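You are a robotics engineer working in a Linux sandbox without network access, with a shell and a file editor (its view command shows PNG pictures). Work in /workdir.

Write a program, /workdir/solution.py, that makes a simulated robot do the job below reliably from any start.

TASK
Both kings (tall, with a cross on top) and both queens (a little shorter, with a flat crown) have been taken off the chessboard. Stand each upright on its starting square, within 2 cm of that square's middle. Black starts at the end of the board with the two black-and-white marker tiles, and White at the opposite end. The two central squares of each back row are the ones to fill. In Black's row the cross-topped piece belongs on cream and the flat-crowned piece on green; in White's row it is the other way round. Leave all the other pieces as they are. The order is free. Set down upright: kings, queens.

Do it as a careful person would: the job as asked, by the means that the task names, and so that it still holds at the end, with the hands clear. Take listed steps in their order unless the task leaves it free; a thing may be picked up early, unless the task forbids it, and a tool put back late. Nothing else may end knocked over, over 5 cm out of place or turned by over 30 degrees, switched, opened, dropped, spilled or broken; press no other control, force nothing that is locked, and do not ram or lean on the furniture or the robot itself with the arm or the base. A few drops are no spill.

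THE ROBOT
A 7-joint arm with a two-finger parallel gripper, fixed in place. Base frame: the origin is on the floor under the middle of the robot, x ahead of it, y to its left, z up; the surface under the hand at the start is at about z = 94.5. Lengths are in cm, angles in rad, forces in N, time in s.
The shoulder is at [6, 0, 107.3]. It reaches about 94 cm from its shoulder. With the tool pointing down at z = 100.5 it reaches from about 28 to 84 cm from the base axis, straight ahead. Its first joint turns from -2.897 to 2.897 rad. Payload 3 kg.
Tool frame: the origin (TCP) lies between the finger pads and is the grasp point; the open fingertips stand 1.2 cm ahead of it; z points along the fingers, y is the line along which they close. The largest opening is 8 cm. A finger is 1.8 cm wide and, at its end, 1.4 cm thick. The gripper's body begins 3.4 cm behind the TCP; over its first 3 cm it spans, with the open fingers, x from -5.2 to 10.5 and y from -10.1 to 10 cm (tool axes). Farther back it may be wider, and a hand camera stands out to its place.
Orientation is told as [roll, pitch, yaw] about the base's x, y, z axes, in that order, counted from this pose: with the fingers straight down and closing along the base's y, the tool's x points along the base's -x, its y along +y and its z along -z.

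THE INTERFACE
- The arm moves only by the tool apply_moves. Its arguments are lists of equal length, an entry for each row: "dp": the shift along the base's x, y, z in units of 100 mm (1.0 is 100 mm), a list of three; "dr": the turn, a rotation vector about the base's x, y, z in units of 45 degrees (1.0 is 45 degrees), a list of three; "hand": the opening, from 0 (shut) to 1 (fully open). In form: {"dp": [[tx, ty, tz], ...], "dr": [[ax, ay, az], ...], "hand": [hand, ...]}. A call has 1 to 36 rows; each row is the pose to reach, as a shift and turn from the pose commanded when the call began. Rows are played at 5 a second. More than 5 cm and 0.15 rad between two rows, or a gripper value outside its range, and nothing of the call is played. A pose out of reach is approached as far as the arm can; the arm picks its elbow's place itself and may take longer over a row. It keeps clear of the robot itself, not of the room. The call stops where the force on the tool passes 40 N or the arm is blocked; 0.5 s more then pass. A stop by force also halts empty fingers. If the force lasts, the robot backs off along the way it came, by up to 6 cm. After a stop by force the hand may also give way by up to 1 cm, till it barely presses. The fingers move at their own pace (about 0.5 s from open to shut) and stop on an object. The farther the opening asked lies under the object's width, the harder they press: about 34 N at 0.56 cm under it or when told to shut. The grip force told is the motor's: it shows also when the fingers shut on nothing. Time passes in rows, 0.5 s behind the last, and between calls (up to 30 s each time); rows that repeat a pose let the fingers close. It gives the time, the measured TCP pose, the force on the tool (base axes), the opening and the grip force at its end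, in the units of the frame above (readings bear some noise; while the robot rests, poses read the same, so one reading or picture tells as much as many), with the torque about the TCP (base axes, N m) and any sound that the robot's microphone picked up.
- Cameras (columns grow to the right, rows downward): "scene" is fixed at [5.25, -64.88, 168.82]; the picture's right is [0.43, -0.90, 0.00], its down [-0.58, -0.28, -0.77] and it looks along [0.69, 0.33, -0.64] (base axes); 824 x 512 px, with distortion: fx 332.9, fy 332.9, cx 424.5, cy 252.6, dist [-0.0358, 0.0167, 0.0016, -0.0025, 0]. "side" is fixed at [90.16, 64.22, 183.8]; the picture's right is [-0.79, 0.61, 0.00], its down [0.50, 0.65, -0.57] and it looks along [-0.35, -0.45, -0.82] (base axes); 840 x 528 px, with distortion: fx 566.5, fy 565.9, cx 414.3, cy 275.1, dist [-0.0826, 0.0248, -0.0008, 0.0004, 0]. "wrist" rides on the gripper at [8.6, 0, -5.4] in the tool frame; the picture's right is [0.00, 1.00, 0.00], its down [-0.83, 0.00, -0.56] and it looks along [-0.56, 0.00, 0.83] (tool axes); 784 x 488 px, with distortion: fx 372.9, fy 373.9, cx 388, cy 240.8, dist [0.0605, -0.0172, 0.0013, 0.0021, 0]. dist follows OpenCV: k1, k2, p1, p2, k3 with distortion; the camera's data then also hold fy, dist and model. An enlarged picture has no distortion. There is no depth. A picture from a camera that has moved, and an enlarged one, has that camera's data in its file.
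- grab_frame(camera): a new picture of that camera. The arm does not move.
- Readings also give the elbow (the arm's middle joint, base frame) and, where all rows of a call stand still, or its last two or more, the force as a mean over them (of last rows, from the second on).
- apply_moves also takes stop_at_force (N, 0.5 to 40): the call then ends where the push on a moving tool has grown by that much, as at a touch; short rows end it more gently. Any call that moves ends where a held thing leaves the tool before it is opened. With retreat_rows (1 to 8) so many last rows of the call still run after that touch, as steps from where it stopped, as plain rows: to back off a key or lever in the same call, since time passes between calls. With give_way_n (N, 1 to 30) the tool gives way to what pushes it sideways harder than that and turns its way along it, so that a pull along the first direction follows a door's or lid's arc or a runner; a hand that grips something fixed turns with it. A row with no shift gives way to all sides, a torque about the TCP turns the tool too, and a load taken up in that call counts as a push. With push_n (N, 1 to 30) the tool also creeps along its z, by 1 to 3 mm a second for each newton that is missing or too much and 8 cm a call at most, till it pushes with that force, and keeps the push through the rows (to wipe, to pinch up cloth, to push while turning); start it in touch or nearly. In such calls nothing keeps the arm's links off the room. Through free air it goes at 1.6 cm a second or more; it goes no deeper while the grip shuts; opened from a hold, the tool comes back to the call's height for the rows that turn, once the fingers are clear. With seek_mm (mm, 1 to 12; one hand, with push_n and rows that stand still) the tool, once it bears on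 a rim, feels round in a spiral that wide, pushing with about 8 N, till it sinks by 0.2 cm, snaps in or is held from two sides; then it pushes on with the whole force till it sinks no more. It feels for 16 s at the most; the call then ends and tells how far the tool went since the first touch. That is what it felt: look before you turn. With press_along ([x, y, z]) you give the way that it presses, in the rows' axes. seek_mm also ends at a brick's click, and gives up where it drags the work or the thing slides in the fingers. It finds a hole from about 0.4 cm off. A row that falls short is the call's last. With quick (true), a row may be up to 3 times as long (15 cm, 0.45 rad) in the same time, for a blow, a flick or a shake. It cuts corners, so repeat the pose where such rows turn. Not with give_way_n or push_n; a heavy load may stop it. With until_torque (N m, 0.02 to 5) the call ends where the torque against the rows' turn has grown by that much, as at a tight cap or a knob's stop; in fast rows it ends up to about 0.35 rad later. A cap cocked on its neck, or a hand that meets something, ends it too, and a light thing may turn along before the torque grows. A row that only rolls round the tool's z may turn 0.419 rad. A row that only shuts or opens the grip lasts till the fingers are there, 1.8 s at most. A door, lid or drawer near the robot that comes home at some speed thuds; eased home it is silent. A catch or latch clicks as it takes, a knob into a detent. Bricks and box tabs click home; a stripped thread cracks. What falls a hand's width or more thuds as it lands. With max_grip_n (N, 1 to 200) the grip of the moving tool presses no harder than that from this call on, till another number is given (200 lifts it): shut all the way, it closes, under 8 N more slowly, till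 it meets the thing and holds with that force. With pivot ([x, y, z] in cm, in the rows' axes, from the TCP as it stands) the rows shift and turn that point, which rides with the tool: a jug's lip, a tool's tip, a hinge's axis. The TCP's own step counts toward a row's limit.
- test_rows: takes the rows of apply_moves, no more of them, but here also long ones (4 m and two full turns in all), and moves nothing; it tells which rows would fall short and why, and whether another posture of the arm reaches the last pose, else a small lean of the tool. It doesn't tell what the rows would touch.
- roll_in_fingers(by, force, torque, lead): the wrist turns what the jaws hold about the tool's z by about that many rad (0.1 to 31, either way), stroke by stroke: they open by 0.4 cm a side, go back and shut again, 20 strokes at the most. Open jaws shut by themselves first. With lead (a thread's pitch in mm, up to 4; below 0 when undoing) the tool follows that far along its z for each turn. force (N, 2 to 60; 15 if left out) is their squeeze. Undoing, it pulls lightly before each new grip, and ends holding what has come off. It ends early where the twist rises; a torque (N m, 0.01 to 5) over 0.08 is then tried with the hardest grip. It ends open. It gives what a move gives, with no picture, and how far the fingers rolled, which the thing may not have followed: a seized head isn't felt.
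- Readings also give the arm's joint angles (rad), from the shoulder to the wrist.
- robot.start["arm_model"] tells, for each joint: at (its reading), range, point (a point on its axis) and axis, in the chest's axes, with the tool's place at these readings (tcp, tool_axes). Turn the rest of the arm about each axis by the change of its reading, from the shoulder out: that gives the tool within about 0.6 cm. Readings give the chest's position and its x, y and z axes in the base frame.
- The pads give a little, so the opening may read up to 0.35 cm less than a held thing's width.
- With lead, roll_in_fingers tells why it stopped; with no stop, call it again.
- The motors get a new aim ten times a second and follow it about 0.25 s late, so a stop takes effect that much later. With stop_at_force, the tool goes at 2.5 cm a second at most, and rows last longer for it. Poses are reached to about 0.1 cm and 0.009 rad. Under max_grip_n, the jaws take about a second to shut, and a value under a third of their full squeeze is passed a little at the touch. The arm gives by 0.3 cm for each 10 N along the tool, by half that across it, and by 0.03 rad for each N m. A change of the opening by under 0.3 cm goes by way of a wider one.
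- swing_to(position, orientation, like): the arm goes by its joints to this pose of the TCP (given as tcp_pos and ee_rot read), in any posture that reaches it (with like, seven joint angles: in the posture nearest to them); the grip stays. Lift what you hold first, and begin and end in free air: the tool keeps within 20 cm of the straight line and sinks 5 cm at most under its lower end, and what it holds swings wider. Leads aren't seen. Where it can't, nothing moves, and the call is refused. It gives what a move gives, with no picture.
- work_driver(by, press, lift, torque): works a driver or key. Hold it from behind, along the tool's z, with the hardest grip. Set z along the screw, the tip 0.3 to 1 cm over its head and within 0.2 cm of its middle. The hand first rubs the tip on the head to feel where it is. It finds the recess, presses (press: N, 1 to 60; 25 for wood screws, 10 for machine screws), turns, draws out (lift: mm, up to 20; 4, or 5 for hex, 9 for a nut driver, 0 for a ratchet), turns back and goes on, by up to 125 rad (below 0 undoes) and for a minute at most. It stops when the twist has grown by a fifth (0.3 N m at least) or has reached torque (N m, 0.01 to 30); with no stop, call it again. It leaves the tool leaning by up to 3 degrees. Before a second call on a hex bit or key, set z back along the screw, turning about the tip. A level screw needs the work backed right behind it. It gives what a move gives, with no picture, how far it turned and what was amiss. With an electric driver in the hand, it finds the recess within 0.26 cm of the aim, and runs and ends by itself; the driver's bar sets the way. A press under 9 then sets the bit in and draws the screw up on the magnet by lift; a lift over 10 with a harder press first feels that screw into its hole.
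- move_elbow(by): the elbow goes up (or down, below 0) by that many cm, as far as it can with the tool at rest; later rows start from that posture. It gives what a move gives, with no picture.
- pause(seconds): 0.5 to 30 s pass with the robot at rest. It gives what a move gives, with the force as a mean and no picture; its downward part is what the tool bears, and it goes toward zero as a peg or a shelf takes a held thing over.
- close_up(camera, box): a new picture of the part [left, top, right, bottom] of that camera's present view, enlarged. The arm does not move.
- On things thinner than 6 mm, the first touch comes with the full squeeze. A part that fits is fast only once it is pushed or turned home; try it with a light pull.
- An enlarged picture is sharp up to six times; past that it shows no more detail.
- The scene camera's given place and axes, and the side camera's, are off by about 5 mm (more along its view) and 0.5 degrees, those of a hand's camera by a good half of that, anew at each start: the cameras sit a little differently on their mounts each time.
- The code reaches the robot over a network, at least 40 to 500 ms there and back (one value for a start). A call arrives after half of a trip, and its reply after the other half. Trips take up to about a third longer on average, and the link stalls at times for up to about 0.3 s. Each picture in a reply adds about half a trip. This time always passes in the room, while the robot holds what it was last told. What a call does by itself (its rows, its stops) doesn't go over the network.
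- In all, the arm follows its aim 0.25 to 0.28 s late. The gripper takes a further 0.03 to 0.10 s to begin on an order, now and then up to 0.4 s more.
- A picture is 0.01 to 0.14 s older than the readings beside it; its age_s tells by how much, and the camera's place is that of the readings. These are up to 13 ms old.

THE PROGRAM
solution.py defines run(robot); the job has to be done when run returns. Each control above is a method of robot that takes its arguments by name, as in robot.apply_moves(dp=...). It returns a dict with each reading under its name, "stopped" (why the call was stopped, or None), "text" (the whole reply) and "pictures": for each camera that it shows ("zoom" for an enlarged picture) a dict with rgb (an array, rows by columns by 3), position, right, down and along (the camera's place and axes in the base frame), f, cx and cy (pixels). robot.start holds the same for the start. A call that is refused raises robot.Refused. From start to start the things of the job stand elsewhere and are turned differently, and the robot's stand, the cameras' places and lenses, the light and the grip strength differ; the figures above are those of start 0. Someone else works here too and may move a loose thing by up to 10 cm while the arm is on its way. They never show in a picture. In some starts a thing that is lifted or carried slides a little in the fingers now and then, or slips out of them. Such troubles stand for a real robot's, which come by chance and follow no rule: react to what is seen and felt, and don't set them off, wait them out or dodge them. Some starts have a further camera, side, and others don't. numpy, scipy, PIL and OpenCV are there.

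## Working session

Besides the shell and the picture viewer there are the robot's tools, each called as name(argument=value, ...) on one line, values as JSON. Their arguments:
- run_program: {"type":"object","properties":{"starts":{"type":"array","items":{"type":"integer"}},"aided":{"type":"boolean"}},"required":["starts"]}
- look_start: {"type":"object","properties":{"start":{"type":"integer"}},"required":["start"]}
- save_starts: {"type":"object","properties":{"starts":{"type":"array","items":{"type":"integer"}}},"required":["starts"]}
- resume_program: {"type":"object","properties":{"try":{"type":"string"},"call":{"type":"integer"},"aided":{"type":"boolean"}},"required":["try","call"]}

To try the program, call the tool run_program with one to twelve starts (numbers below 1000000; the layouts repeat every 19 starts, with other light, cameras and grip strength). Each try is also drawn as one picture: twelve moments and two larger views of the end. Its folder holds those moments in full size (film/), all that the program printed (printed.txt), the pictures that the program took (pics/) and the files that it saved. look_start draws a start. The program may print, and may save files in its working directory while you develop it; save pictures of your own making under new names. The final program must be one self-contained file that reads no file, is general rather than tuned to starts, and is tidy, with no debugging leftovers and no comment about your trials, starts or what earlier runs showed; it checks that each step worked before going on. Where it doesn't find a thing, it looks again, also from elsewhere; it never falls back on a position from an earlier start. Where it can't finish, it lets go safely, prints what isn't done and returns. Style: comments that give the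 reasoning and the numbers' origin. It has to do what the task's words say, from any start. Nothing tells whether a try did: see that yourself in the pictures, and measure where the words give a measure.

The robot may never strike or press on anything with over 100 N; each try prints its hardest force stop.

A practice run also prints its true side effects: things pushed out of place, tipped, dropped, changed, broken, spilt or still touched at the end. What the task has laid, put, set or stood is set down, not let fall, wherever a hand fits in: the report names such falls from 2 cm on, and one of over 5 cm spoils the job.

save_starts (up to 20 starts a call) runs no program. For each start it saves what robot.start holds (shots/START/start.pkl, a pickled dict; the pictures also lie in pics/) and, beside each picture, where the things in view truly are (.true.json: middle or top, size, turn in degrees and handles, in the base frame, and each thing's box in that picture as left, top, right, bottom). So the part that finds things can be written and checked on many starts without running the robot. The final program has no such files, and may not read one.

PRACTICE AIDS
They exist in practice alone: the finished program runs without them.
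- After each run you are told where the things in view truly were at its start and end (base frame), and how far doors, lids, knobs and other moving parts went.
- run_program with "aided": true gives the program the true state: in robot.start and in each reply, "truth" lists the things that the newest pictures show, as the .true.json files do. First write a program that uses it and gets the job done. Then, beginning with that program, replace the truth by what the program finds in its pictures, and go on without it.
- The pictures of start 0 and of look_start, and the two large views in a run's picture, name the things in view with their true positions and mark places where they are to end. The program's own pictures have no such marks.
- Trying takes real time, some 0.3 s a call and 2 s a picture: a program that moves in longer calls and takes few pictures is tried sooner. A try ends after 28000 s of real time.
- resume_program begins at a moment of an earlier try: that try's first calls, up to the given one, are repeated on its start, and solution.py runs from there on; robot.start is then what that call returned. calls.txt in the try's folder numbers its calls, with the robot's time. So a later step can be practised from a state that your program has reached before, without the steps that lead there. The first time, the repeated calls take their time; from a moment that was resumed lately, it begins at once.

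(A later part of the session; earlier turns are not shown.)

```bash
cd /workdir && sed -n 1,520p solution.py
```

```text
"""Stand both kings and both queens on their starting squares.

The hand camera finds the board and the loose pieces, a model of the whole arm picks grips and
an order that touch nothing else, and every piece is looked at before it is taken, while it is
held and after it is let go.  Lengths are in cm, in the base frame; angles are in rad unless a
name or a comment says degrees.
"""
import functools
import itertools
from dataclasses import dataclass, field, replace

import cv2
import numpy as np
from scipy.optimize import least_squares
from scipy.spatial.transform import Rotation

UP = np.array([0.0, 0.0, 1.0])

# ---------------------------------------------------------------------------------------------
# The chess set (sizes measured in close pictures)
# ---------------------------------------------------------------------------------------------
TABLE_Z = 94.5          # from the robot's description; the board's measured height refines it
BOARD_RISE = 3.6        # playing surface above the table
SQUARE = 3.92           # pitch of the squares
FRAME = 18.2            # from the board's middle to the outside of its red frame

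# Turned outlines as (height, radius).  The king's cross counts as its upright bar only.
PROFILE = {
    "king": np.array([(0, 1.5), (0.2, 1.6), (0.4, 1.56), (0.45, 1.42), (0.7, 1.4), (0.76, 1.17),
                      (2, 0.87), (3.5, 0.59), (5, 0.49), (6, 0.54), (6.25, 0.77), (6.38, 0.86),
                      (6.55, 0.77), (6.75, 0.6), (7.3, 0.78), (7.72, 0.9), (8.1, 0.73),
                      (8.4, 0.22), (9.6, 0.2)]),
    "queen": np.array([(0, 1.5), (0.2, 1.6), (0.4, 1.56), (0.45, 1.42), (0.7, 1.4), (0.76, 1.17),
                       (2, 0.84), (3.5, 0.54), (5, 0.44), (6.3, 0.48), (6.7, 0.67), (6.82, 0.73),
                       (6.95, 0.7), (7.1, 0.66), (7.52, 0.84), (8.3, 1.11), (8.45, 1.06),
                       (8.6, 0.8)]),
}
# Balls (height, radius) that wrap a piece, for keeping clear of it.  "other" wraps any of the
# smaller pieces: the bishop is the tallest (7.9), and no head but a knight's is over 2 wide.
WRAP = {
    "king": [(0.6, 1.65), (2.2, 1.1), (3.6, 0.9), (5, 0.9), (6.4, 1.0), (7.7, 1.0), (9.05, 0.75)],
    "queen": [(0.6, 1.65), (2.2, 1.1), (3.6, 0.9), (5, 0.9), (6.4, 0.9), (7.9, 1.25)],
    "other": [(0.6, 1.55), (2.6, 1.3), (4.2, 1.2), (5.6, 1.2), (6.8, 1.15)],
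}
# How far a fallen piece's foot and head may be off the table: both ends can be on the plate
# beside the board, and one can be on the board's frame.
RESTS = [ends for ends in itertools.product(np.arange(9) / 2, repeat=2) if min(ends) in (0, 1.5)]


def unit(v):
    return v / np.maximum(np.linalg.norm(v, axis=-1, keepdims=True), 1e-9)


def heading(angle):
    """Level unit vector(s) at this angle from the base's x."""
    angle = np.asarray(angle, float)
    return np.stack([np.cos(angle), np.sin(angle), np.zeros_like(angle)], -1)


def turn(rotvec):
    return Rotation.from_rotvec(rotvec).as_matrix()


def box_distance(points, middle, half):
    """Distance of points from an axis-parallel box, negative inside."""
    out = np.abs(points - middle) - half
    return np.linalg.norm(np.maximum(out, 0), axis=-1) + np.minimum(out.max(-1), 0)


@dataclass(eq=False)
class Piece:
    colour: str
    kind: str
    foot: np.ndarray = None                                  # middle of its underside
    axis: np.ndarray = field(default_factory=UP.copy)        # from the foot to the top
    score: float = 0.0                                       # how well pictures bear it out

    @property
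    def name(self):
        return f"{self.colour} {self.kind}"

    @property
    def standing(self):
        return self.axis[2] > 0.9

    @property
    def doubtful(self):
        """Whether it lies, with a score that clutter comes near to."""
        return not self.standing and self.score < 0.6

    @property
    def direction(self):
        return np.arctan2(self.axis[1], self.axis[0])

    def point(self, height):
        return self.foot + height * self.axis

    def laid(self, middle, direction, board, ends=(0, 0)):
        """The piece lying with its middle over that point, and its foot and head so far off the
        table.  The foot is wider than the head, so on level ground its axis slopes by 0.08."""
        slope = (ends[1] - ends[0]) / 8 - 0.08
        level = np.sqrt(1 - slope ** 2) * heading(direction)
        foot = np.r_[(middle - 4.3 * level)[:2], board.table_z + 1.6 + ends[0]]
        return replace(self, foot=foot, axis=level + slope * UP)

    def overlaps(self, other):
        """Whether both are one and the same: two middles can't be nearer than a foot is wide."""
        return np.linalg.norm((self.point(4) - other.point(4))[:2]) < 2.5

    def balls(self):
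        return np.array([(*self.point(h), r) for h, r in WRAP[self.kind]])


@dataclass(eq=False)
class Board:
    """Its y axis runs from White's end to Black's, its x axis along the rows."""
    middle: np.ndarray
    yaw: float
    green: int = 0          # (file + row) % 2 of the green squares, both counted from 0
    empty: frozenset = frozenset()      # squares that were seen to be bare

    @property
    def axes(self):
        return turn(self.yaw * UP)

    @property
    def table_z(self):
        return self.middle[2] - BOARD_RISE

    def to_base(self, x, y):
        x, y = np.broadcast_arrays(x, y)
        return self.middle + np.stack([x, y, np.zeros(x.shape)], -1) @ self.axes.T

    def to_board(self, points):
        return (points - self.middle) @ self.axes

    def square(self, file, row):
        return self.to_base((file - 3.5) * SQUARE, (row - 3.5) * SQUARE)

    def home(self, piece):
        """White's king and Black's queen belong on green, the other two on cream.  The spot is
        0.2 inward of the square's middle, so that the foot stays off the frame's lip."""
        row = 0 if piece.colour == "white" else 7
        on_green = (piece.colour == "white") == (piece.kind == "king")
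        file = next(f for f in (3, 4) if ((f + row) % 2 == self.green) == on_green)
        return self.square(file, np.clip(row, 0.05, 6.95))

    def under(self, point):
        return np.abs(self.to_board(point)[:2]).max() < FRAME

    def distance(self, points):
        """Distance from the board's slab, taken to reach down to the table."""
        return box_distance(self.to_board(points), -2 * UP, np.array([FRAME, FRAME, 2.2]))

    def balls(self):
        """The other pieces: every square counts as taken unless it was seen bare."""
        free = self.empty | {(3, 0), (4, 0), (3, 7), (4, 7)}
        return np.vstack([Piece("", "other", self.square(*at)).balls()
                          for at in itertools.product(range(8), repeat=2) if at not in free])


# ---------------------------------------------------------------------------------------------
# The arm's shape and reach
# ---------------------------------------------------------------------------------------------
SHOULDER = np.array([6.0, 0.0, 107.3])
TOOL_DOWN = np.diag([-1.0, 1.0, -1.0])      # the tool's axes when its orientation reads zero
# Per joint: offset, length, twist (modified Denavit-Hartenberg), then the sign and the zero of
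# its reading.  They reproduce the points and axes in robot.start["arm_model"].
LINKS = [(0, 0, 0, 1, 0), (0, 0, -np.pi / 2, 1, 0), (0, 31.6, np.pi / 2, 1, 0),
         (8.25, 0, np.pi / 2, -1, 0), (-8.25, 38.4, -np.pi / 2, 1, 0),
         (0, 0, np.pi / 2, -1, np.pi), (8.8, 20.7, np.pi / 2, 1, np.pi)]
# The joints' ranges, less about 0.15 because the arm's own posture strays from the planned one.
# The shoulder leans back only as far as near grips need; the elbow ends where the arm is straight.
JOINT_MIN = np.array([-2.7, -1.0, -2.7, 0.47, -2.7, -0.42, -3.5])
JOINT_MAX = np.array([2.7, 1.6, 2.7, 2.88, 2.7, 2.97, 1.9])
# Balls (link, x, y, z, radius) around the links from the upper arm to the wrist, and boxes
# (middle, half size; tool axes) around the hand, fitted to the robot's outline in pictures.
ARM_BALLS = np.array([
    (1, 0, -13, 0, 6), (1, 0, -18, 0, 6), (2, 0, 0, -10, 6), (2, 2, 1.5, -6, 5.8),
    (2, 5, 3.5, -3, 5.8), (2, 8.25, 6, 0, 5.6), (2, 8.25, 2, 0, 5.6), (3, 0, 0, 2, 5.6),
    (3, 0, 0, 6, 5.6), (3, -4, 3, 3.5, 5.8), (3, -8.25, 6.5, 1, 5.8), (3, -8.25, 11, 0, 6),
    (4, 0, 0, -22, 6), (4, 0, 4, -18, 5.2), (4, 0, 2.5, -13, 5.2), (4, 0, 7.5, -13, 4),
    (4, 0, 4, -6.5, 5.2), (4, 0, 8.5, -7, 4), (4, 0, 8, 0, 5), (4, 0, 4, 0, 5.4),
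    (5, 0, 0, 1, 5.2), (5, 4.4, 0, 0, 5.2), (5, 8.8, 3.5, 0, 5), (5, 8.8, -1.5, 0, 5),
    (6, 0, 0, -13.2, 4.8), (6, 0, -6.4, -12.2, 3.4)])
HAND_BOXES = np.array([
    [(0, 0, -5), (2.2, 10.2, 1.6)], [(0, 0, -8.7), (3.2, 10.4, 2.3)],       # body
    [(-3.6, 0, -5.9), (1.6, 1.6, 2.5)],                                     # block on its back
    [(8.8, 0, -5.9), (2.0, 1.6, 2.1)], [(5.5, 0, -8), (2.5, 0.7, 3)]])      # camera and bracket
ARM_DOUBT = 0.5         # the links' places are less sure than the hand's
CORNERS = np.array(list(itertools.product((-1, 1), repeat=3)))


def hand_boxes(opening):
    """The hand's boxes with those of both pads and both fingers."""
    y = opening / 2
    fingers = [box for s in (-1, 1) for box in ([(0, s * (y + 0.7), 0.2), (0.9, 0.7, 1.0)],
                                                [(0, s * (y + 1.6), -2.1), (1.05, 1.0, 1.3)])]
    return np.concatenate([HAND_BOXES, fingers])


def link_frames(joints):
    """The seven links' frames (n, 7, 4, 4) for n postures; the last one is the tool's."""
    joints = np.atleast_2d(joints)
    frame = np.tile(np.eye(4), (len(joints), 1, 1))
    frame[:, :3, 3] = SHOULDER
    frames = []
    for (offset, length, twist, sign, zero), reading in zip(LINKS, joints.T):
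        c, s = np.cos(sign * reading + zero), np.sin(sign * reading + zero)
        ct, st = np.cos(twist), np.sin(twist)
        step = np.zeros_like(frame)
        step[:, 0, 0], step[:, 0, 1] = c, -s
        step[:, 1, 0], step[:, 1, 1] = s * ct, c * ct
        step[:, 2, 0], step[:, 2, 1] = s * st, c * st
        step[:, 1:3, 2] = -st, ct
        step[:, :, 3] = offset, -length * st, length * ct, 1
        frame = frame @ step
        frames.append(frame)
    return np.stack(frames, 1)


def bearing(points):
    """Direction of points as seen from the shoulder."""
    return np.arctan2(points[..., 1] - SHOULDER[1], points[..., 0] - SHOULDER[0])


def reach(points):
    return np.linalg.norm((points - SHOULDER)[..., :2], axis=-1)


def tool_axes(facing, lean):
    """The tool with its camera on the side `facing` and its fingertips swung up towards that
    side by `lean`.  The fingers always close along a level line, so they don't twist a piece."""
    facing, lean = np.broadcast_arrays(np.asarray(facing, float), np.asarray(lean, float))
    c, s = np.cos(lean)[..., None], np.sin(lean)[..., None]
    x, z = c * heading(facing) + s * UP, s * heading(facing) - c * UP
    return np.stack([x, np.cross(z, x), z], -1)


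def solve_arm(positions, axes):
    """Postures for n tool poses with the elbow straight up (joint 3 at zero), and for each
    whether it exists.  Damped least squares, begun from a half-stretched arm."""
    positions, axes = np.reshape(positions, (-1, 3)), np.reshape(axes, (-1, 3, 3))
    joints = np.tile([0.0, 0.3, 0, 1.5, 0, 1.2, 0], (len(positions), 1))
    joints[:, 0] = bearing(positions)
    roll = joints[:, 0] - np.arctan2(axes[:, 1, 1], axes[:, 0, 1]) + np.pi / 2
    low = (JOINT_MIN[6] + JOINT_MAX[6]) / 2 - np.pi
    joints[:, 6] = (roll - low) % (2 * np.pi) + low
    signs = np.array([link[3] for link in LINKS]) * [1, 1, 0, 1, 1, 1, 1]
    found = np.zeros(len(joints), bool)
    for _ in range(40):
        left = np.flatnonzero(~found)
        if not len(left):
            break
        frames = link_frames(joints[left])
        tcp, spin = frames[:, 6, :3, 3], frames[:, :, :3, 2] * signs[:, None]
        twist = Rotation.from_matrix(axes[left] @ frames[:, 6, :3, :3].transpose(0, 2, 1))
        # 30 cm of shift weigh as much as one radian.
        error = np.hstack([(positions[left] - tcp) / 30, twist.as_rotvec()])
        found[left] = np.linalg.norm(error, axis=1) < 0.001
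        slope = np.concatenate([np.cross(spin, tcp[:, None] - frames[:, :, :3, 3]) / 30, spin], 2)
        normal = slope.transpose(0, 2, 1) @ slope + 2e-4 * np.eye(6)
        step = (slope @ np.linalg.solve(normal, error[..., None]))[..., 0]
        step *= np.minimum(1, 0.3 / (np.abs(step).max(1, keepdims=True) + 1e-9))
        joints[left] = np.clip(joints[left] + step, JOINT_MIN, JOINT_MAX)
    return joints, found & (joints[:, 1] >= farthest_back(joints[:, 0]))


def farthest_back(first_joint):
    """How far the shoulder may lean back.  A mast stands behind the robot on its left, so the
    elbow has less room when the arm points to the front right."""
    return np.where((first_joint > -1.4) & (first_joint < -0.45), -0.82, JOINT_MIN[1])


def arm_centres(frames):
    links = frames[:, ARM_BALLS[:, 0].astype(int)]
    return (links[..., :3, :3] @ ARM_BALLS[:, 1:4, None])[..., 0] + links[..., :3, 3]


def body_points(joints, opening):
    """Per posture, points on the hand and in the arm, and how far the robot reaches round each."""
    frames, boxes = link_frames(joints), hand_boxes(opening)
    # Points along each box's long (y) edges, since an edge may meet the board between corners.
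    edges = np.vstack([CORNERS * [1, t, 1] for t in (1, 0.6, 0.2)])
    local = (boxes[:, None, 0] + boxes[:, None, 1] * edges).reshape(-1, 3)
    hand = local @ frames[:, 6, :3, :3].transpose(0, 2, 1) + frames[:, 6, None, :3, 3]
    return (np.concatenate([hand, arm_centres(frames)], 1),
            np.r_[np.zeros(len(local)), ARM_BALLS[:, 4] + ARM_DOUBT])


def lowest(joints):
    """Per posture, the height above the table of the robot's lowest part.  Within 30 cm of the
    shoulder there is only the upper arm, which can't get much higher and isn't counted."""
    points, radii = body_points(joints, 8.0)
    near = np.linalg.norm(points - SHOULDER, axis=-1) < 30
    return np.where(near & (radii > 0), np.inf, points[..., 2] - radii).min(1) - TABLE_Z


def room_from_ground(joints, opening, board):
    """Per posture, the least gap between the robot and the table or the board's slab."""
    points, radii = body_points(joints, opening)
    return (np.minimum(points[..., 2] - board.table_z, board.distance(points)) - radii).min(1)


def room_from_balls(joints, opening, balls):
    """Per posture, the least gap between the robot and any of the balls (x, y, z, radius)."""
    frames = link_frames(joints)
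    if not len(balls):
        return np.full(len(frames), np.inf)
    local = (balls[:, :3] - frames[:, 6, None, :3, 3]) @ frames[:, 6, :3, :3]
    hand = np.min([box_distance(local, *box) for box in hand_boxes(opening)], 0)
    centres = arm_centres(frames)
    squares = ((centres ** 2).sum(-1)[..., None] + (balls[:, :3] ** 2).sum(-1)
               - 2 * centres @ balls[:, :3].T)
    arm = (np.sqrt(np.maximum(squares, 0)) - ARM_BALLS[:, 4, None]).min(1)
    return (np.minimum(hand, arm - ARM_DOUBT) - balls[:, 3]).min(1)


# ---------------------------------------------------------------------------------------------
# Pictures
# ---------------------------------------------------------------------------------------------
def edge_field(log):
    """Per pixel, the direction across the edge there as a vector of twice its angle, so that it
    doesn't matter which side is lighter: in the steel table's glare a white piece is the darker.
    Its length goes from 0 in grain (slopes of 0.01) to 1 on a clear edge (0.1)."""
    down, right = np.gradient(cv2.GaussianBlur(log, (0, 0), 1.0), axis=(0, 1))
    doubled = np.dstack([(right ** 2 - down ** 2).mean(-1), (2 * right * down).mean(-1)])
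    return doubled / ((right ** 2 + down ** 2).mean(-1, keepdims=True) + 0.03 ** 2)


class View:
    """A picture of the hand camera, freed of its distortion, and the camera's place."""

    def __init__(self, picture, arm):
        self.focus = np.array([picture["f"], picture.get("fy", picture["f"])])
        self.centre = np.array([picture["cx"], picture["cy"]])
        lens = np.diag([*self.focus, 1.0])
        lens[:2, 2] = self.centre
        bend = np.array(picture.get("dist", np.zeros(5)), float)
        rgb = np.ascontiguousarray(picture["rgb"], np.uint8)
        self.told = (np.array(picture["position"], float),
                     np.array([picture[k] for k in ("right", "down", "along")], float).T)
        self.position, self.axes = self.told
        # Logarithms make contrasts the same in any light; the 12 keeps grain in the dark small.
        self.log = np.log(cv2.undistort(rgb, lens, bend).astype(np.float32) + 12)
        self.edges = edge_field(self.log)
        self.free = cv2.undistort(np.full(rgb.shape[:2], 255, np.uint8), lens, bend) // 255
        # The fingers hide what lies behind them; 0.3 wider covers the camera's error.
        for middle, half in hand_boxes(arm.width)[len(HAND_BOXES):]:
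            corners = arm.position + (middle + (half + 0.3) * CORNERS) @ arm.axes.T
            cv2.fillConvexPoly(self.free, cv2.convexHull(self.project(corners).astype(np.int32)), 0)
        self.free = cv2.erode(self.free, np.ones((5, 5)), borderValue=0)

    def remount(self, error):
        """Applies the camera's error on its mount: a shift and a turn in its own axes."""
        position, axes = self.told
        self.position, self.axes = position + axes @ error[:3], axes @ turn(error[3:])

    def project(self, points):
        """Pixels of points; those behind the camera land far outside the picture."""
        local = (points - self.position) @ self.axes
        pixels = local[..., :2] / np.maximum(local[..., 2:], 0.5) * self.focus + self.centre
        return np.where(local[..., 2:] > 0.5, pixels, -1e4)

    def sample(self, image, points):
        """The image's values where the points show, and whether they do."""
        pixels = self.project(points).astype(np.float32)
        rows = pixels.reshape(len(pixels), -1, 2)
        values = cv2.remap(image, rows, None, cv2.INTER_LINEAR)
        seen = cv2.remap(self.free, rows, None, cv2.INTER_NEAREST) > 0
        return values.reshape(pixels.shape[:-1] + image.shape[2:]), seen.reshape(pixels.shape[:-1])


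# ---------------------------------------------------------------------------------------------
# Finding the board
# ---------------------------------------------------------------------------------------------
FIELD = 4 * SQUARE                      # from the board's middle to the edge of its squares
TILE_ROW, TILE_RISE = 19.1, 1.3         # the marker tiles: from the middle, and above the squares
FARTHEST = 100                          # from the shoulder: nothing farther can be taken
SEARCH = [(-20.0, 115.0), (-105.0, 105.0)]      # the spans of x and y that are searched


def plane(x, y, z):
    """A grid of points: x grows along its columns and y along its rows."""
    return np.stack(np.broadcast_arrays(x[None, :], y[:, None], z), -1)


def mean_over_views(samples, doubt=1e-6):
    """The mean of (values, seen) pairs over the views that see each point, else zero.  `doubt`
    counts as so many views of zero, so that what several views show weighs more."""
    total = sum(values * seen for values, seen in samples)
    return (total / (sum(seen * 1.0 for _, seen in samples) + doubt)).astype(np.float32)


def locate_board(views):
    """The board to about 1 cm and up to quarter turns: where a top view, pieced together from
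    all pictures, best matches green and cream checks in a red frame."""
    step = 0.5
    x, y = (np.arange(*span, step) for span in SEARCH)
    points = plane(x, y, TABLE_Z + BOARD_RISE)
    reds, checks = [], []
    for view in views:
        log, seen = view.sample(view.log, points)
        reds.append((np.clip(log[..., 0] - log[..., 1:].max(-1) - 0.3, 0, 0.5) * 2, seen))
        light = log[..., 0]     # green is darkest in the red channel
        checks.append((np.clip(light - cv2.GaussianBlur(light, (0, 0), 5), -0.5, 0.5) * 2, seen))
    red, check = mean_over_views(reds), mean_over_views(checks)
    offsets = np.arange(-54, 55) * step
    best = (0.6, None)          # the board scores 1.1 or more, anything else under 0.4
    for yaw in np.radians(np.arange(0, 90, 2)):
        local = plane(offsets, offsets, 0.0) @ turn(yaw * UP)
        out = np.abs(local).max(-1)
        frame, field_ = (out > FIELD) & (out < FRAME), out < FIELD
        squares = np.sign(np.sin(np.pi * local[..., :2] / SQUARE).prod(-1)) * field_
        score = (cv2.filter2D(red, -1, frame / frame.sum() - field_ / field_.sum())
                 + np.abs(cv2.filter2D(check, -1, squares / field_.sum())))
        row, column = np.unravel_index(score.argmax(), score.shape)
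        if score[row, column] > best[0]:
            best = score[row, column], Board(points[row, column], yaw)
    return best[1]


def find_corners(view, board):
    """Inner corners of the checks that no piece hides: their places on the board, and pixels."""
    step, arm, play = 0.1, 8, 14        # cm a cell; cells to a pattern's edge; cells of search
    offsets = np.arange(-arm - play, arm + play + 1) * step
    ramp = np.clip(np.arange(-arm, arm + 1) / 1.5, -1, 1)
    pattern = np.outer(ramp, ramp).astype(np.float32)
    places, pixels = [], []
    for x, y in itertools.product(np.arange(-3, 4) * SQUARE, repeat=2):
        points = board.to_base(x + offsets, y + offsets[:, None])
        patch, seen = view.sample(view.log[..., 0], points)
        match = np.abs(cv2.matchTemplate(np.exp(patch), pattern, cv2.TM_CCOEFF_NORMED))
        match *= cv2.erode(seen.astype(np.uint8), np.ones(pattern.shape))[arm:-arm, arm:-arm]
        row, column = np.unravel_index(match.argmax(), match.shape)
        if match[row, column] > 0.9 and 0 < min(row, column) and max(row, column) < 2 * play:
            # The top of a parabola through the best match and its two neighbours.
            tops = [(c - a) / (2 * (2 * b - a - c) + 1e-6) for a, b, c in
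                    (match[row, column - 1:column + 2], match[row - 1:row + 2, column])]
            shift = (np.array([column, row]) + tops - play) * step
            places.append((x, y))
            pixels.append(view.project(board.to_base(x + shift[0], y + shift[1])))
    return np.reshape(places, (-1, 2)), np.reshape(pixels, (-1, 2))


def measure_board(views, board):
    """Fits the board's place and the camera's error on its mount to the corners in all views.
    Returns both, or None if the pictures don't bear the board out."""
    start, values = board, np.zeros(10)
    # The mount is off by about 0.3 cm and 0.3 degrees; the board's place is left free.
    doubt = np.array([50, 50, 50, 50, 0.3, 0.3, 0.3, 0.005, 0.005, 0.005])

    def apply(values):
        for view in views:
            view.remount(values[4:])
        return replace(start, middle=start.middle + values[:3], yaw=start.yaw + values[3])

    def misses(values):
        board = apply(values)
        return np.concatenate([(view.project(board.to_base(*places.T)) - pixels).ravel()
                               for view, (places, pixels) in zip(views, corners)])

    for _ in range(2):      # the second search starts from the first fit, so it finds more
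        corners = [find_corners(view, board) for view in views]
        if sum(len(places) >= 10 for places, _ in corners) < 2:
            return None
        values = least_squares(lambda v: np.r_[misses(v) / 0.4, v / doubt], values,
                               loss="soft_l1", x_scale=[1, 1, 1, 0.03] + [1] * 3 + [0.03] * 3).x
        board = apply(values)
    return (board, values[4:]) if np.median(np.abs(misses(values))) < 1.0 else None


def board_in_place(view, board):
    """From above a back row ten or more corners show within 2 pixels of their places; with the
    board shifted by half a square, none do."""
    places, pixels = find_corners(view, board)
    misses = np.linalg.norm(view.project(board.to_base(*places.T)) - pixels, axis=1)
    return (misses < 7).sum() >= 4


def tile_score(view, board):
    """How clearly a marker tile, a black square ring in a white one, shows along Black's end:
    the contrast of the two rings on the tile's second weakest side, for a piece may hide one."""
    step = 0.1
    points = board.to_base(np.arange(-24, 24, step), TILE_ROW + np.arange(-5, 5, step)[:, None])
    white, seen = view.sample(view.log.min(-1), points + TILE_RISE * UP)
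    side = np.zeros((63, 63), np.float32)       # the tile is 6.2 wide, each of its rings 0.6
    side[1:5, 12:51], side[7:11, 12:51] = 1 / 156, -1 / 156
    sides = [cv2.matchTemplate(white, np.rot90(side, k).copy(), cv2.TM_CCORR) for k in range(4)]
    whole = cv2.erode(seen.astype(np.uint8), np.ones((41, 41)))[31:-31, 31:-31]
    return float((np.sort(sides, 0)[1] * whole).max())


def read_board(views, board):
    """Turns the board's axes so that Black's end is the one with the tiles, and notes which
    squares are green and which are bare.  None if no end clearly has the tiles."""
    turned = [replace(board, yaw=board.yaw + k * np.pi / 2) for k in range(4)]
    scores = [max(tile_score(view, option) for view in views) for option in turned]
    if max(scores) < max(0.6, 1.3 * sorted(scores)[-2]):      # tiles score 1.5 or more
        return None
    board = turned[int(np.argmax(scores))]
    squares = np.array(list(itertools.product(range(8), repeat=2)))
    parity = squares.sum(1) % 2
    # Points that even a pawn's foot would cover.
    ring = np.vstack([r * heading(np.arange(12) * np.pi / 6) for r in (0.5, 0.85, 1.2)])
    points = board.square(*squares.T)[:, None] + ring
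    bare, lighter = np.zeros(64, bool), 0.0
    for view in views:
        log, seen = view.sample(view.log, points)
        seen, colour = seen.all(1), np.median(log, 1)
        even = seen & (np.ptp(log.mean(-1), axis=1) < 0.15)
        if min((even & (parity == p)).sum() for p in (0, 1)) < 4:
            continue
        # Most even squares are bare, so their median is the square's own colour in this light.
        own = np.array([np.median(colour[even & (parity == p)], 0) for p in (0, 1)])
        lighter += own[1].mean() - own[0].mean()
        off = colour - own[parity]
        bare |= even & (np.abs(off.mean(1)) < 0.3) & (np.ptp(off, axis=1) < 0.08)
    if not lighter:
        return None
```

```bash
cd /workdir && sed -n 521,1010p solution.py
```

```text
    empty = frozenset(map(tuple, squares[bare].tolist()))
    return replace(board, green=int(lighter < 0), empty=empty)


# ---------------------------------------------------------------------------------------------
# Finding pieces by their outlines
# ---------------------------------------------------------------------------------------------
def doubled(tangents):
    """Directions across an outline with these tangents, in the form of `edge_field`."""
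    x, y = unit(tangents).T
    return np.c_[y ** 2 - x ** 2, -2 * x * y]


def outline(piece, view, count):
    """Points of the piece that make up its outline in this view, their heights along it, and
    the directions across the outline.  None if the piece is out of the picture."""
    across = unit(np.cross(piece.axis, piece.foot - view.position))
    angles = np.arange(32)[:, None] * np.pi / 16
    circle = np.cos(angles) * across + np.sin(angles) * np.cross(piece.axis, across)
    heights, radii = PROFILE[piece.kind].T
    rings = piece.point(heights[:, None, None]) + radii[:, None, None] * circle
    pixels = view.project(rings)
    low, high = pixels.min((0, 1)), pixels.max((0, 1))
    if low.min() < -400 or high.min() < -50 or (low > np.add(view.free.shape[::-1], 50)).any():
        return None
    # The body is drawn enlarged, slice by slice, and its border is traced.
    scale = 280 / (high - low).max()
    canvas = np.zeros((300, 300), np.uint8)
    drawn = np.rint((pixels - low) * scale + 10).astype(np.int32)
    for lower, upper in zip(drawn, drawn[1:]):
        cv2.fillConvexPoly(canvas, cv2.convexHull(np.vstack([lower, upper])), 1)
    border = cv2.findContours(canvas, cv2.RETR_EXTERNAL, cv2.CHAIN_APPROX_NONE)[0][0][:, 0]
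    at = np.arange(count) * len(border) // count
    tangents = border[(at + 5) % len(border)] - border[at - 5]
    border = (border[at] - 10) / scale + low
    # Each point of the border lies as deep as the nearest point of the rings.
    nearest = ((border[:, None] - pixels.reshape(-1, 2)) ** 2).sum(-1).argmin(1)
    depths = (rings.reshape(-1, 3)[nearest] - view.position) @ view.axes[:, 2]
    rays = np.c_[(border - view.centre) / view.focus, np.ones(count)] @ view.axes.T
    points = view.position + depths[:, None] * rays
    return points, (points - piece.foot) @ piece.axis, doubled(tangents)


def agreement(piece, view, trials, count):
    """For trial changes (n, 6) of the piece's foot and axis: how well the picture's edges run
    along its outline (1 all round, about 0 by chance), and the share of it that is in sight."""
    found = outline(piece, view, count)
    if found is None:
        return np.zeros((2, len(trials)))
    points, heights, across = found
    edges, seen = view.sample(view.edges, points + trials[:, None, :3]
                              + heights[:, None] * trials[:, None, 3:])
    return np.array([((edges * across).sum(-1) * seen).mean(1), seen.mean(1)])


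def fit(piece, views, moves, stiffness=0.0):
    """The piece moved to where its outline fits best, with its score.  Each row of `moves` is
    the largest change of foot and axis to try in one direction; ever finer grids span them.
    Each cm that the foot moves has to gain `stiffness` in score."""
    count = 31 if len(moves) == 2 else 15
    steps = np.array(list(itertools.product(np.linspace(-1, 1, count), repeat=len(moves))))
    first = piece.foot
    for share in (1, 0.25, 0.08):
        trials = share * steps @ moves
        total, seen = sum(agreement(piece, view, trials, 80) for view in views)
        scores = total / np.maximum(seen, 0.8)      # a fifth of it may be out of sight
        moved = np.linalg.norm(piece.foot + trials[:, :3] - first, axis=1)
        best = np.argmax(scores - stiffness * moved)
        piece = replace(piece, foot=piece.foot + trials[best, :3],
                        axis=unit(piece.axis + trials[best, 3:]), score=scores[best])
    return piece


def fit_resting(piece, views):
    """A piece at rest is sought up to 1.2 from where it is thought to be, well short of the next
    square; a lying one may also be turned about its middle."""
    moves = 1.2 * np.eye(2, 6)
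    if not piece.standing:
        aside = 0.12 * np.cross(UP, piece.axis)
        moves = np.vstack([moves, np.r_[-4.3 * aside, aside]])
    return fit(piece, views, moves)


def fit_leaning(piece, views):
    """A standing piece, allowed to lean by up to 5 degrees about its middle."""
    return fit(piece, views, np.array([np.r_[-4.3 * way, way] for way in 0.08 * np.eye(2, 3)]))


def fit_held(piece, view, arm):
    """A held piece may have slid along itself and swung about the pads.  One view tells these
    apart only roughly, so it takes clear edges to move the piece."""
    lever = (arm.position - piece.foot) @ piece.axis
    sideways, forward = arm.axes[:, 1], unit(np.cross(arm.axes[:, 1], piece.axis))
    swings = [np.r_[-lever * way, way] * angle for way, angle in ((forward, 0.15), (sideways, 0.1))]
    return fit(piece, [view], np.array([np.r_[1.7 * piece.axis, 0, 0, 0], *swings]), 0.12)


def lightness(piece, views):
    """The median grey level (0 to 255) down the middle of the piece."""
    points = piece.point(np.linspace(0.5, 8, 16)[:, None])
    levels = [log[seen].mean(-1) for log, seen in (view.sample(view.log, points) for view in views)]
    return np.exp(np.median(np.concatenate(levels))) - 12


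def identify(guess, views, board):
    """The king or queen that best explains the views near a guess.  A lying one may also be the
    other way round, or rest on something; that gains it 0.1 in score, and 0.03 at most if not.
    Black pieces read under 50 in any light, white ones over 90."""
    def best(options):
        fits = [fit_resting(replace(p, kind=kind), views) for p in options for kind in PROFILE]
        return max(fits, key=lambda p: p.score - 0.06 * (p.point(4.3)[2] > board.table_z + 1.4))

    if guess.standing:
        piece = best([guess])
    else:
        piece = best(guess.laid(guess.point(4.3), guess.direction + k * np.pi, board, ends)
                     for k in (0, 1) for ends in ((0, 0), (0, 2.5), (2.5, 0)))
    if not guess.standing and len(views) > 1:       # it takes two views to tell heights well
        piece = best(piece.laid(piece.point(4.3), piece.direction, board, ends) for ends in RESTS)
    if piece.score > 0.3:
        piece.colour = "white" if lightness(piece, views) > 66 else "black"
    return piece


def peaks(scores, points, board):
    """Up to eight best spots of a map that lie beside the board, in reach and 3 cm apart."""
    scores = scores * (board.distance(points) > 1) * (reach(points) < FARTHEST)
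    for _ in range(8):
        at = np.unravel_index(scores.argmax(), scores.shape)
        if scores[at] > 0.3:        # clutter gets this far, so each spot is looked at closely
            yield at
        scores[np.linalg.norm(points - points[at], axis=-1) < 3] = 0


def scan_standing(views, board):
    """Guesses at pieces that stand on the table: each kind's outline is tried every 0.3 cm."""
    step, cell = 0.3, 27        # the outline is drawn anew every 27 steps
    feet = plane(*(np.arange(*span, step) for span in SEARCH), board.table_z)
    best = np.zeros(feet.shape[:2])
    for kind in PROFILE:
        total, weight = np.zeros((2,) + feet.shape[:2])
        for view in views:
            maps = np.zeros((2,) + feet.shape[:2], np.float32)
            for r, c in itertools.product(*(range(0, n, cell) for n in feet.shape[:2])):
                part = feet[r:r + cell, c:c + cell]
                middle = part.mean((0, 1))
                # Beyond 75 cm a stem is under 5 pixels wide.
                if reach(middle) < FARTHEST + 5 and np.linalg.norm(middle - view.position) < 75:
                    shifts = (part - middle).reshape(-1, 3)
                    found = agreement(Piece("", kind, middle), view, np.c_[shifts, 0 * shifts], 40)
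                    maps[:, r:r + cell, c:c + cell] = found.reshape(2, *part.shape[:2])
            usable = maps[1] > 0.6
            total += cv2.dilate(maps[0], np.ones((3, 3))) * usable      # a view may be a step off
            weight += maps[1] * usable
        best = np.maximum(best, total / (weight + 0.3))     # several views count more than one
    return [Piece("", "king", feet[at], score=best[at]) for at in peaks(best, feet, board)]


def scan_lying(views, board, height):
    """Guesses at lying pieces whose middle is about that high over the table: their side outline
    is tried every 5 degrees on a top view at that height."""
    step, half = 0.15, 34
    points = plane(*(np.arange(*span, step) for span in SEARCH), board.table_z + height)
    samples = []
    for view in views:
        log, seen = view.sample(view.log, points)
        # Only within 53 degrees of straight down does a lying piece keep its outline.
        steep = unit(view.position - points)[..., 2] > 0.6
        samples.append((edge_field(log), (seen & steep)[..., None]))
    edges = mean_over_views(samples, doubt=0.5)
    heights = np.linspace(0.1, 8.3, 42)
    radii = np.mean([np.interp(heights, *profile.T) for profile in PROFILE.values()], 0)
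    end = np.linspace(-1.4, 1.4, 15)
    sides = [np.c_[heights, radii], np.c_[heights, -radii], np.c_[0 * end, end]]
    shape = np.vstack(sides) - (4.3, 0)
    tangents = np.vstack([np.gradient(side, axis=0) for side in sides])
    best, angles = np.zeros((2,) + points.shape[:2])
    for angle in np.radians(np.arange(0, 360, 5)):
        spin = turn(angle * UP)[:2, :2]
        pattern = np.zeros((2 * half + 1, 2 * half + 1, 2), np.float32)
        columns, rows = np.rint(shape @ spin.T / step).astype(int).T + half
        pattern[rows, columns] = doubled(tangents @ spin.T) / len(shape)
        scores = sum(cv2.filter2D(edges[..., k], -1, pattern[..., k]) for k in (0, 1))
        angles[scores > best] = angle
        best = np.maximum(best, scores)
    return [Piece("", "king", score=best[at]).laid(points[at], angles[at], board)
            for at in peaks(best, points, board)]


# ---------------------------------------------------------------------------------------------
# Planning
# ---------------------------------------------------------------------------------------------
# The fingers' opening: on the table 0.9 to each side of the widest head, and between the pieces
# on the board just 0.55 to each side of the piece's own.
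OPENING, NARROW_OPENING = 4.0, {"king": 2.9, "queen": 3.3}
CARRY_RISE = BOARD_RISE + 12.0  # a carried foot above the table: 2.3 over a king on the board
HOP_RISE = 0.8                  # the same for a hop, a short move over bare table
ENOUGH_ROOM = 1.5               # more than this is no safer: the hand is placed to about 0.2
REGRIP_COST = 0.3               # what a second grip must gain, in cm of room
# A grip is the pads' height along the piece and the hand's lean (degrees) from its axis.  At the
# lowest heights the pads hold the collar, the head's flare rests on their upper edge, and the
# hand's body (3.4 behind them) just clears the tallest piece.
GRIP_HEIGHTS = {"king": (6.7, 7.2, 7.9), "queen": (6.8, 7.2, 7.95)}
# Leaning adds reach, but the pads' edge then slopes and the head can slide off it.  So a piece
# is carried to the board upright where that can be done, if need be after a hop.
LEANS = (-20, -10, 0, 10, 20, 25, 30, 35, 40, 45, 50, 55, 60)
LEAN_COST = 0.6
# A square just out of an upright hand's reach is got at by tipping hand and piece together, by
# so many degrees with the foot 10 over the square; each degree adds 0.55 of reach.  Lower down
# the arm reaches farther, which takes 0.7 degrees a cm off again: at most 5 are left at the end.
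TIPS, TIP_HEIGHT = (0, 3, 6, 9, 12), 10.0
# A lying piece is taken by its stem or under its head and stood up with the hand nearly level.
# Between -60 and 70 degrees the hand would touch the table at the taking.  The last grips
# can't stand it up, but get at it in more places; past 115 the hand would touch its foot.
RAISING_GRIPS = list(itertools.product((5.2, 6.7), (70, 75, 80, 85)))
LYING_GRIPS = RAISING_GRIPS + [(5.2, 95), (5.2, 115), (5.2, -90), (5.2, -60)]
# The hand may come to it askew by so many degrees: the closing pads turn it into line.  For that
# they open wider: at 45 degrees the stem and the pads' own width take up 3.5.
SKEWS, WIDE_OPENING = (-45, -25, 0, 25, 45), 5.0


@dataclass
class Way:
    """One way for the hand to come to a piece.  Its path has four stops: at carrying height,
    just above the pieces' tops, nearly there, and at the grip."""
    grip: tuple
    opening: float
    path: np.ndarray
    axes: np.ndarray    # the tool's axes at each stop
    worth: float        # its room in cm, less what speaks against it

    def shifted(self, by):
        return replace(self, path=self.path + by)


def hand_poses(piece, board, grips, tips):
    """For the grips on this piece from all sides: the grips, the sides that the camera faces,
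    the hand's leans from the vertical, the places of the pads, the skews and the tips."""
    if piece.standing:
        grips = grips or itertools.product(GRIP_HEIGHTS[piece.kind], LEANS)
        # A hand that leans far can only point away from the robot.
        grid = np.array([(height, lean, side, tip) for height, lean in grips
                         for side in (range(-180, 180, 15) if lean < 20 else range(-48, 49, 8))
                         for tip in (tips if lean == 0 else [0])])
        lean, side, tip = np.radians(grid[:, 1:].T)
        return grid[:, :2], bearing(piece.foot) + side, lean, piece.point(grid[:, :1]), 0 * tip, tip
    grid = np.array([(*grip, skew) for grip in grips or LYING_GRIPS for skew in SKEWS], float)
    side = np.sign(grid[:, 1])      # 1 where the camera is over the head, -1 over the foot
    # The fingertips go about 1 past the axis, but stay 0.3 over the table.
    at = piece.point(grid[:, :1])
    at[:, 2] = np.maximum(at[:, 2] + 0.4, board.table_z + 1.75)
    lean, skew = np.radians(grid[:, 1:].T)
    return (grid[:, :2], piece.direction + np.pi * (side < 0) + skew,
            lean - side * np.arccos(piece.axis[2]), at, skew, 0 * skew)


class Ways:
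    """All ways that the arm can reach for a piece where it is, or where it is to be.  With `hop`
    they also have to carry it by that shift and leave it there; `tips` are for putting only."""

    def __init__(self, piece, board, grips=None, hop=None, tips=(0,)):
        grips, facing, lean, at, skew, tip = hand_poses(piece, board, grips, tips)
        on_board, outward = piece.standing and board.under(piece.foot), heading(bearing(piece.foot))
        self.opening = (NARROW_OPENING[piece.kind] if on_board else
                        OPENING if piece.standing else WIDE_OPENING)
        # Between the pieces on the board the foot goes straight up.  On the table a leaning hand
        # also draws back as it rises, since the arm reaches less far up there; a tipped one
        # draws back at the top, to where it can be upright.
        back = heading(facing) * np.sin(lean)[:, None] * (0 if on_board else 8)
        top = (board.table_z + CARRY_RISE + grips[:, :1] - at[:, 2:]) * UP
        shifts = np.stack(np.broadcast_arrays(
            top - back - 36 * tip[:, None] * outward,
            np.where(tip > 0, TIP_HEIGHT, 5.5)[:, None] * UP - 0.4 * back, HOP_RISE * UP, 0), 1)
        if hop is not None:
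            between = shifts[:, 2:3] + np.linspace(0, 1, 6)[1:-1, None] * hop
            shifts = np.concatenate([shifts, between, shifts[:, ::-1] + hop], 1)
        below = TIP_HEIGHT - shifts[..., 2]
        tilts = np.maximum(tip[:, None] - np.radians(0.7) * below, 0) * (below >= 0)
        tipping = turn(tilts.reshape(-1, 1) * np.cross(outward, UP)).reshape(*tilts.shape, 3, 3)
        feet, self.stops = piece.foot + shifts, shifts.shape[1]
        path = feet + (tipping @ (at - piece.foot)[:, None, :, None])[..., 0]
        axes = tipping @ tool_axes(facing, lean)[:, None]
        joints, found = solve_arm(path, axes)
        keep = found.reshape(-1, self.stops).all(1)
        self.grips, self.feet = grips[keep], feet[keep]
        self.path, self.axes = path[keep, :4], axes[keep, :4]
        joints = joints.reshape(-1, self.stops, 7)[keep]
        self.joints = joints.reshape(-1, 7)
        # At a lying piece the fingertips have to come near the table, so less room will do.
        self.fixed_room = self.least(np.minimum(
            room_from_ground(self.joints, self.opening, board) * (1 if piece.standing else 4),
            room_from_balls(self.joints, self.opening, board.balls())))
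        # What speaks against a way, in cm of room: a leaning, skewed or tipped hand, more so if
        # that makes the pads' edge slope, a high grip, a stretched elbow, and a wrist turned far
        # from the middle of its range.
        self.cost = ((0.6 * np.abs(lean) + LEAN_COST * on_board * (lean != 0) + np.abs(skew)
                      + tip + 2 * tip * np.abs(heading(facing) @ outward))[keep]
                     + 1.5 * np.maximum(self.grips[:, 0] - GRIP_HEIGHTS[piece.kind][0], 0)
                     + np.maximum(0.8 - joints[:, :, 3].min(1), 0)
                     + 0.04 * np.abs(joints[:, 3, 6] + 0.8))
        self.rooms = {}

    def least(self, gaps):
        """For each way, the least of the gaps at its stops."""
        return gaps.reshape(-1, self.stops).min(1)

    def room_from(self, other):
        """Each way's least gap from another king or queen."""
        key = (other.kind, *other.foot, *other.axis)
        if key not in self.rooms:
            balls = other.balls()
            gaps = self.least(room_from_balls(self.joints, self.opening, balls))
            # The held piece's foot travels the path too.  It is 1.6 wide, but needs 1 less of
            # room than the hand, since neighbours on the board stand as close as that.
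            feet = np.concatenate([self.feet, (self.feet[:, 1:] + self.feet[:, :-1]) / 2], 1)
            passing = np.linalg.norm(feet[:, :, None] + 0.6 * UP - balls[:, :3], axis=-1)
            self.rooms[key] = np.minimum(gaps, (passing - balls[:, 3]).min((1, 2)) - 0.6)
        return self.rooms[key]

    def best(self, others, failed=(), clutter=()):
        """For each grip its best way, with these kings and queens about.  Ways like one that
        has failed count for less, so that a new attempt differs; so do ways that pass through
        the `clutter`, balls where something may be."""
        room = np.min([self.fixed_room] + [self.room_from(other) for other in others], 0)
        worth = np.minimum(room, ENOUGH_ROOM) + 0.03 * np.minimum(room, 5) - self.cost
        worth += np.minimum(self.least(room_from_balls(self.joints, self.opening, clutter)), 0)
        for way in failed:
            worth -= 0.3 * ((np.linalg.norm(self.path[:, 3] - way.path[3], axis=1) < 1.5)
                            & (np.linalg.norm(self.axes[:, 3] - way.axes[3], axis=(1, 2)) < 0.5))
        best = {}
        for i in np.argsort(-worth):
            if room[i] > 0:
                grip = tuple(self.grips[i])
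                best.setdefault(grip, Way(grip, self.opening, self.path[i], self.axes[i], worth[i]))
        return best


def top_worth(ways):
    return max((way.worth for way in ways.values()), default=-np.inf)


def best_pair(takes, puts):
    """The worth and the ways of the best transfer.  Both ways have the same grip, so the piece
    arrives upright; the worse of the two counts, and their sum settles ties."""
    pairs = [(takes[grip], puts[grip]) for grip in takes if grip in puts]
    worths = [min(a.worth, b.worth) + 0.01 * (a.worth + b.worth) for a, b in pairs]
    return (max(worths), *pairs[np.argmax(worths)]) if pairs else (-np.inf, None, None)


def choose_order(sources, targets, pieces, board):
    """The pieces that have ways in `sources`, in the order whose tightest steps are roomiest."""
    at_home = {p: replace(p, foot=board.home(p), axis=UP) for p in sources}

    @functools.cache
    def tightness(piece, done):
        others = [at_home[p] if p in done else p for p in pieces if p is not piece]
        return sum(np.exp(-2 * max(top_worth(ways[piece].best(others)), -5))
                   for ways in (sources, targets))

    def cost(order):
        # Among orders that are as good, near pieces go first and so leave the arm's way.
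        return sum(tightness(p, frozenset(order[:i])) - 1e-4 * i * reach(p.foot)
                   for i, p in enumerate(order))

    return min(itertools.permutations(sources), key=cost)


def looks_bare(points, views):
    """For each point, whether a view shows no edges within 4 cm of it.  A thing that is there
    shows some in every view; so does, for points on the table, a seam or the board's plate."""
    disc = np.vstack([r * heading(np.arange(24) * np.pi / 12) for r in np.arange(0.5, 4.1, 0.25)])
    bare = np.zeros(points.shape[:-1], bool)
    for view in views:
        edges, seen = view.sample(view.edges, points.reshape(-1, 1, 3) + disc)
        smooth = (np.linalg.norm(edges, axis=-1) > 0.3).mean(1) < 0.03
        bare |= (seen.all(1) & smooth).reshape(bare.shape)
    return bare


def free_spots(piece, others, board, stands, views):
    """Spots on the table where a piece may be put down for a new grip, each with whether it can
    hop there: one for each distance from the robot, hops and near spots first.  Also balls over
    the rest of the table, 8 high, for the clock and the tray are up to 6.5."""
    middle = piece.point(4.3) * [1, 1, 0] + board.table_z * UP
    radii = np.arange(24, 100, 4)[:, None]
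    spots = SHOULDER + radii[..., None] * heading(bearing(middle) + np.arange(-12, 13) * 4 / radii)
    spots[..., 2] = board.table_z
    bare, raised = looks_bare(spots, views), spots + 5.5 * UP

    def near(places, distance):
        offsets = spots[..., None, :2] - np.reshape(places, (-1, 3))[:, :2]
        return (np.linalg.norm(offsets, axis=-1) < distance).any(-1)

    # Near where pieces have been, the edges were their own; those that are there now are known.
    taken = [other.point(4.3) for other in others]
    known = near([middle, *stands], 8)
    blocked = spots[~(bare | known) | near(taken, 4)]
    clutter = raised[~(bare | known | looks_bare(raised, views))]
    ways = middle + np.linspace(0, 1, 12)[:, None] * (spots - middle)[..., None, :]
    hop = np.array([(np.linalg.norm(ring[..., None, :] - blocked, axis=-1) > 2.9).all((1, 2))
                    for ring in ways]) & (board.distance(ways).min(-1) > 3)
    # The table is sure to be there between the board and the `stands` where pieces were found.
    sure = np.vstack([middle, *stands, *board.to_base(*(FRAME * CORNERS[::2, :2].T))])
    hull = cv2.convexHull(sure[:, :2].astype(np.float32))
    outside = np.array([[max(-cv2.pointPolygonTest(hull, spot[:2].tolist(), True), 0)
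                         for spot in ring] for ring in spots])
    free = (bare & (outside < 7) & (board.distance(spots) > 8) & ~near(taken, 10) & ~near(middle, 5)
            & (radii >= 36) & (radii <= 72))        # there an upright hand reaches with ease
    cost = 0.1 * outside + 0.02 * np.linalg.norm(spots - middle, axis=-1) - hop
    best = [at for at in enumerate(np.where(free, cost, np.inf).argmin(1)) if free[at]]
    return ([(spots[at], hop[at]) for at in sorted(best, key=lambda at: cost[at])],
            np.c_[clutter, np.full(len(clutter), 2.5)])


def favourites(ways):
    return sorted(ways, key=lambda grip: -ways[grip].worth)[:13]


def best_hop(piece, spot, takes, others, failed, board):
    """The worth and the way of the best hop to the spot."""
    hops = Ways(piece, board, favourites(takes), spot - piece.foot).best(others, failed)
    return best_pair(hops, hops)[:2]


def regrips(piece, takes, puts, others, failed, board, spots, clutter):
    """Transfers to the spots, for a new grip there: the worth of each with what follows it, the
    piece as it will rest, and the ways to take it and to put it (None for a hop)."""
    for spot, hop in spots:
        there = replace(piece, foot=spot, axis=UP)
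        onward = best_pair(Ways(there, board, favourites(puts)).best(others), puts)[0]
        if hop and piece.standing:
            worth, take = best_hop(piece, spot, takes, others, failed, board)
            yield min(worth, onward), there, take, None
        # To stand a piece up, the forearm comes down to 2 to 11 cm over the table.
        low = () if piece.standing else clutter
        rests = Ways(there, board, favourites(takes)).best(others, clutter=low)
        worth, take, put = best_pair(takes, rests)
        yield min(worth, onward) - LEAN_COST / 2, there, take, put
    # A lying piece may also be laid down again, if it is clearly easier to stand up from there.
    here = top_worth({grip: takes[grip] for grip in RAISING_GRIPS if grip in takes})
    for (spot, _), quarter in itertools.product([] if piece.standing else spots, range(4)):
        there = piece.laid(spot, bearing(spot) + quarter * np.pi / 2, board)
        onward = top_worth(Ways(there, board, RAISING_GRIPS).best(others))
        if onward > here + 2 * REGRIP_COST:
            worth, take, put = best_pair(takes, Ways(there, board, favourites(takes)).best(others))
            yield min(worth, onward) - 2 * REGRIP_COST, there, take, put


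def choose_transfer(piece, takes, puts, others, failed, board, spots, clutter):
    """The piece as it is to rest next, with the ways to take it and to put it there: on its
    square, or on a spot if two grips do clearly better than one.  None if there is no way."""
    if not takes or not puts:
        return None
    placed = replace(piece, foot=board.home(piece), axis=UP)
    if piece.standing and np.linalg.norm(piece.foot - placed.foot) < SQUARE / 2:
        _, take = best_hop(piece, placed.foot, takes, others, failed, board)
        if take:        # it is on its square already, and only has to be set right
            return placed, take, None
    worth, take, put = best_pair(takes, puts)
    plan = take and (placed, take, put)
    enough = min(top_worth(takes), top_worth(puts)) - REGRIP_COST - 0.1
    options = regrips(piece, takes, puts, others, failed, board, spots, clutter)
    while worth < enough and (option := next(options, None)):
        if option[0] - REGRIP_COST > worth:
            worth, plan = option[0] - REGRIP_COST, option[1:]
    return plan


# The hand camera's place in the tool's axes, and how far it looks aside from the fingers.
CAMERA_PLACE = np.array([8.6, 0.0, -5.4])
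CAMERA_ASIDE = np.radians(34)
SAFE_HEIGHT = 22        # above the table: well over the tallest thing on it, a box of 16 cm


def choose_look(targets, side, rise, distance, balls=np.zeros((0, 4)), earlier=()):
    """The tool pose that shows the hand camera the target points, or None.  It comes as near as
    it can to the wished side (degrees; 0 is from the robot), rise and distance while it stays
    high, keeps the balls out of the line of sight and differs from the `earlier` views."""
    target = np.mean(targets, 0)
    grid = np.array(list(itertools.product(np.radians(np.arange(-180, 180, 15)),
                                           np.radians([-20, -10, 0, 10, 20]), (0, 5, 10, 15))))
    sides = bearing(target) + np.radians(180 + side) + grid[:, 0]
    rises = np.radians(rise) + grid[:, 1]
    sight = np.cos(rises)[:, None] * heading(sides) + np.sin(rises)[:, None] * UP
    axes = tool_axes(sides, rises + CAMERA_ASIDE - np.pi / 2)
    positions = target + (distance + grid[:, 2:]) * sight - axes @ CAMERA_PLACE
    joints, found = solve_arm(positions, axes)
    cost = np.abs(grid) @ [0.5, 2.0, 0.05] + np.maximum(0.8 - joints[:, 3], 0)
    for point in targets:
        offsets = balls[:, :3] - point
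```

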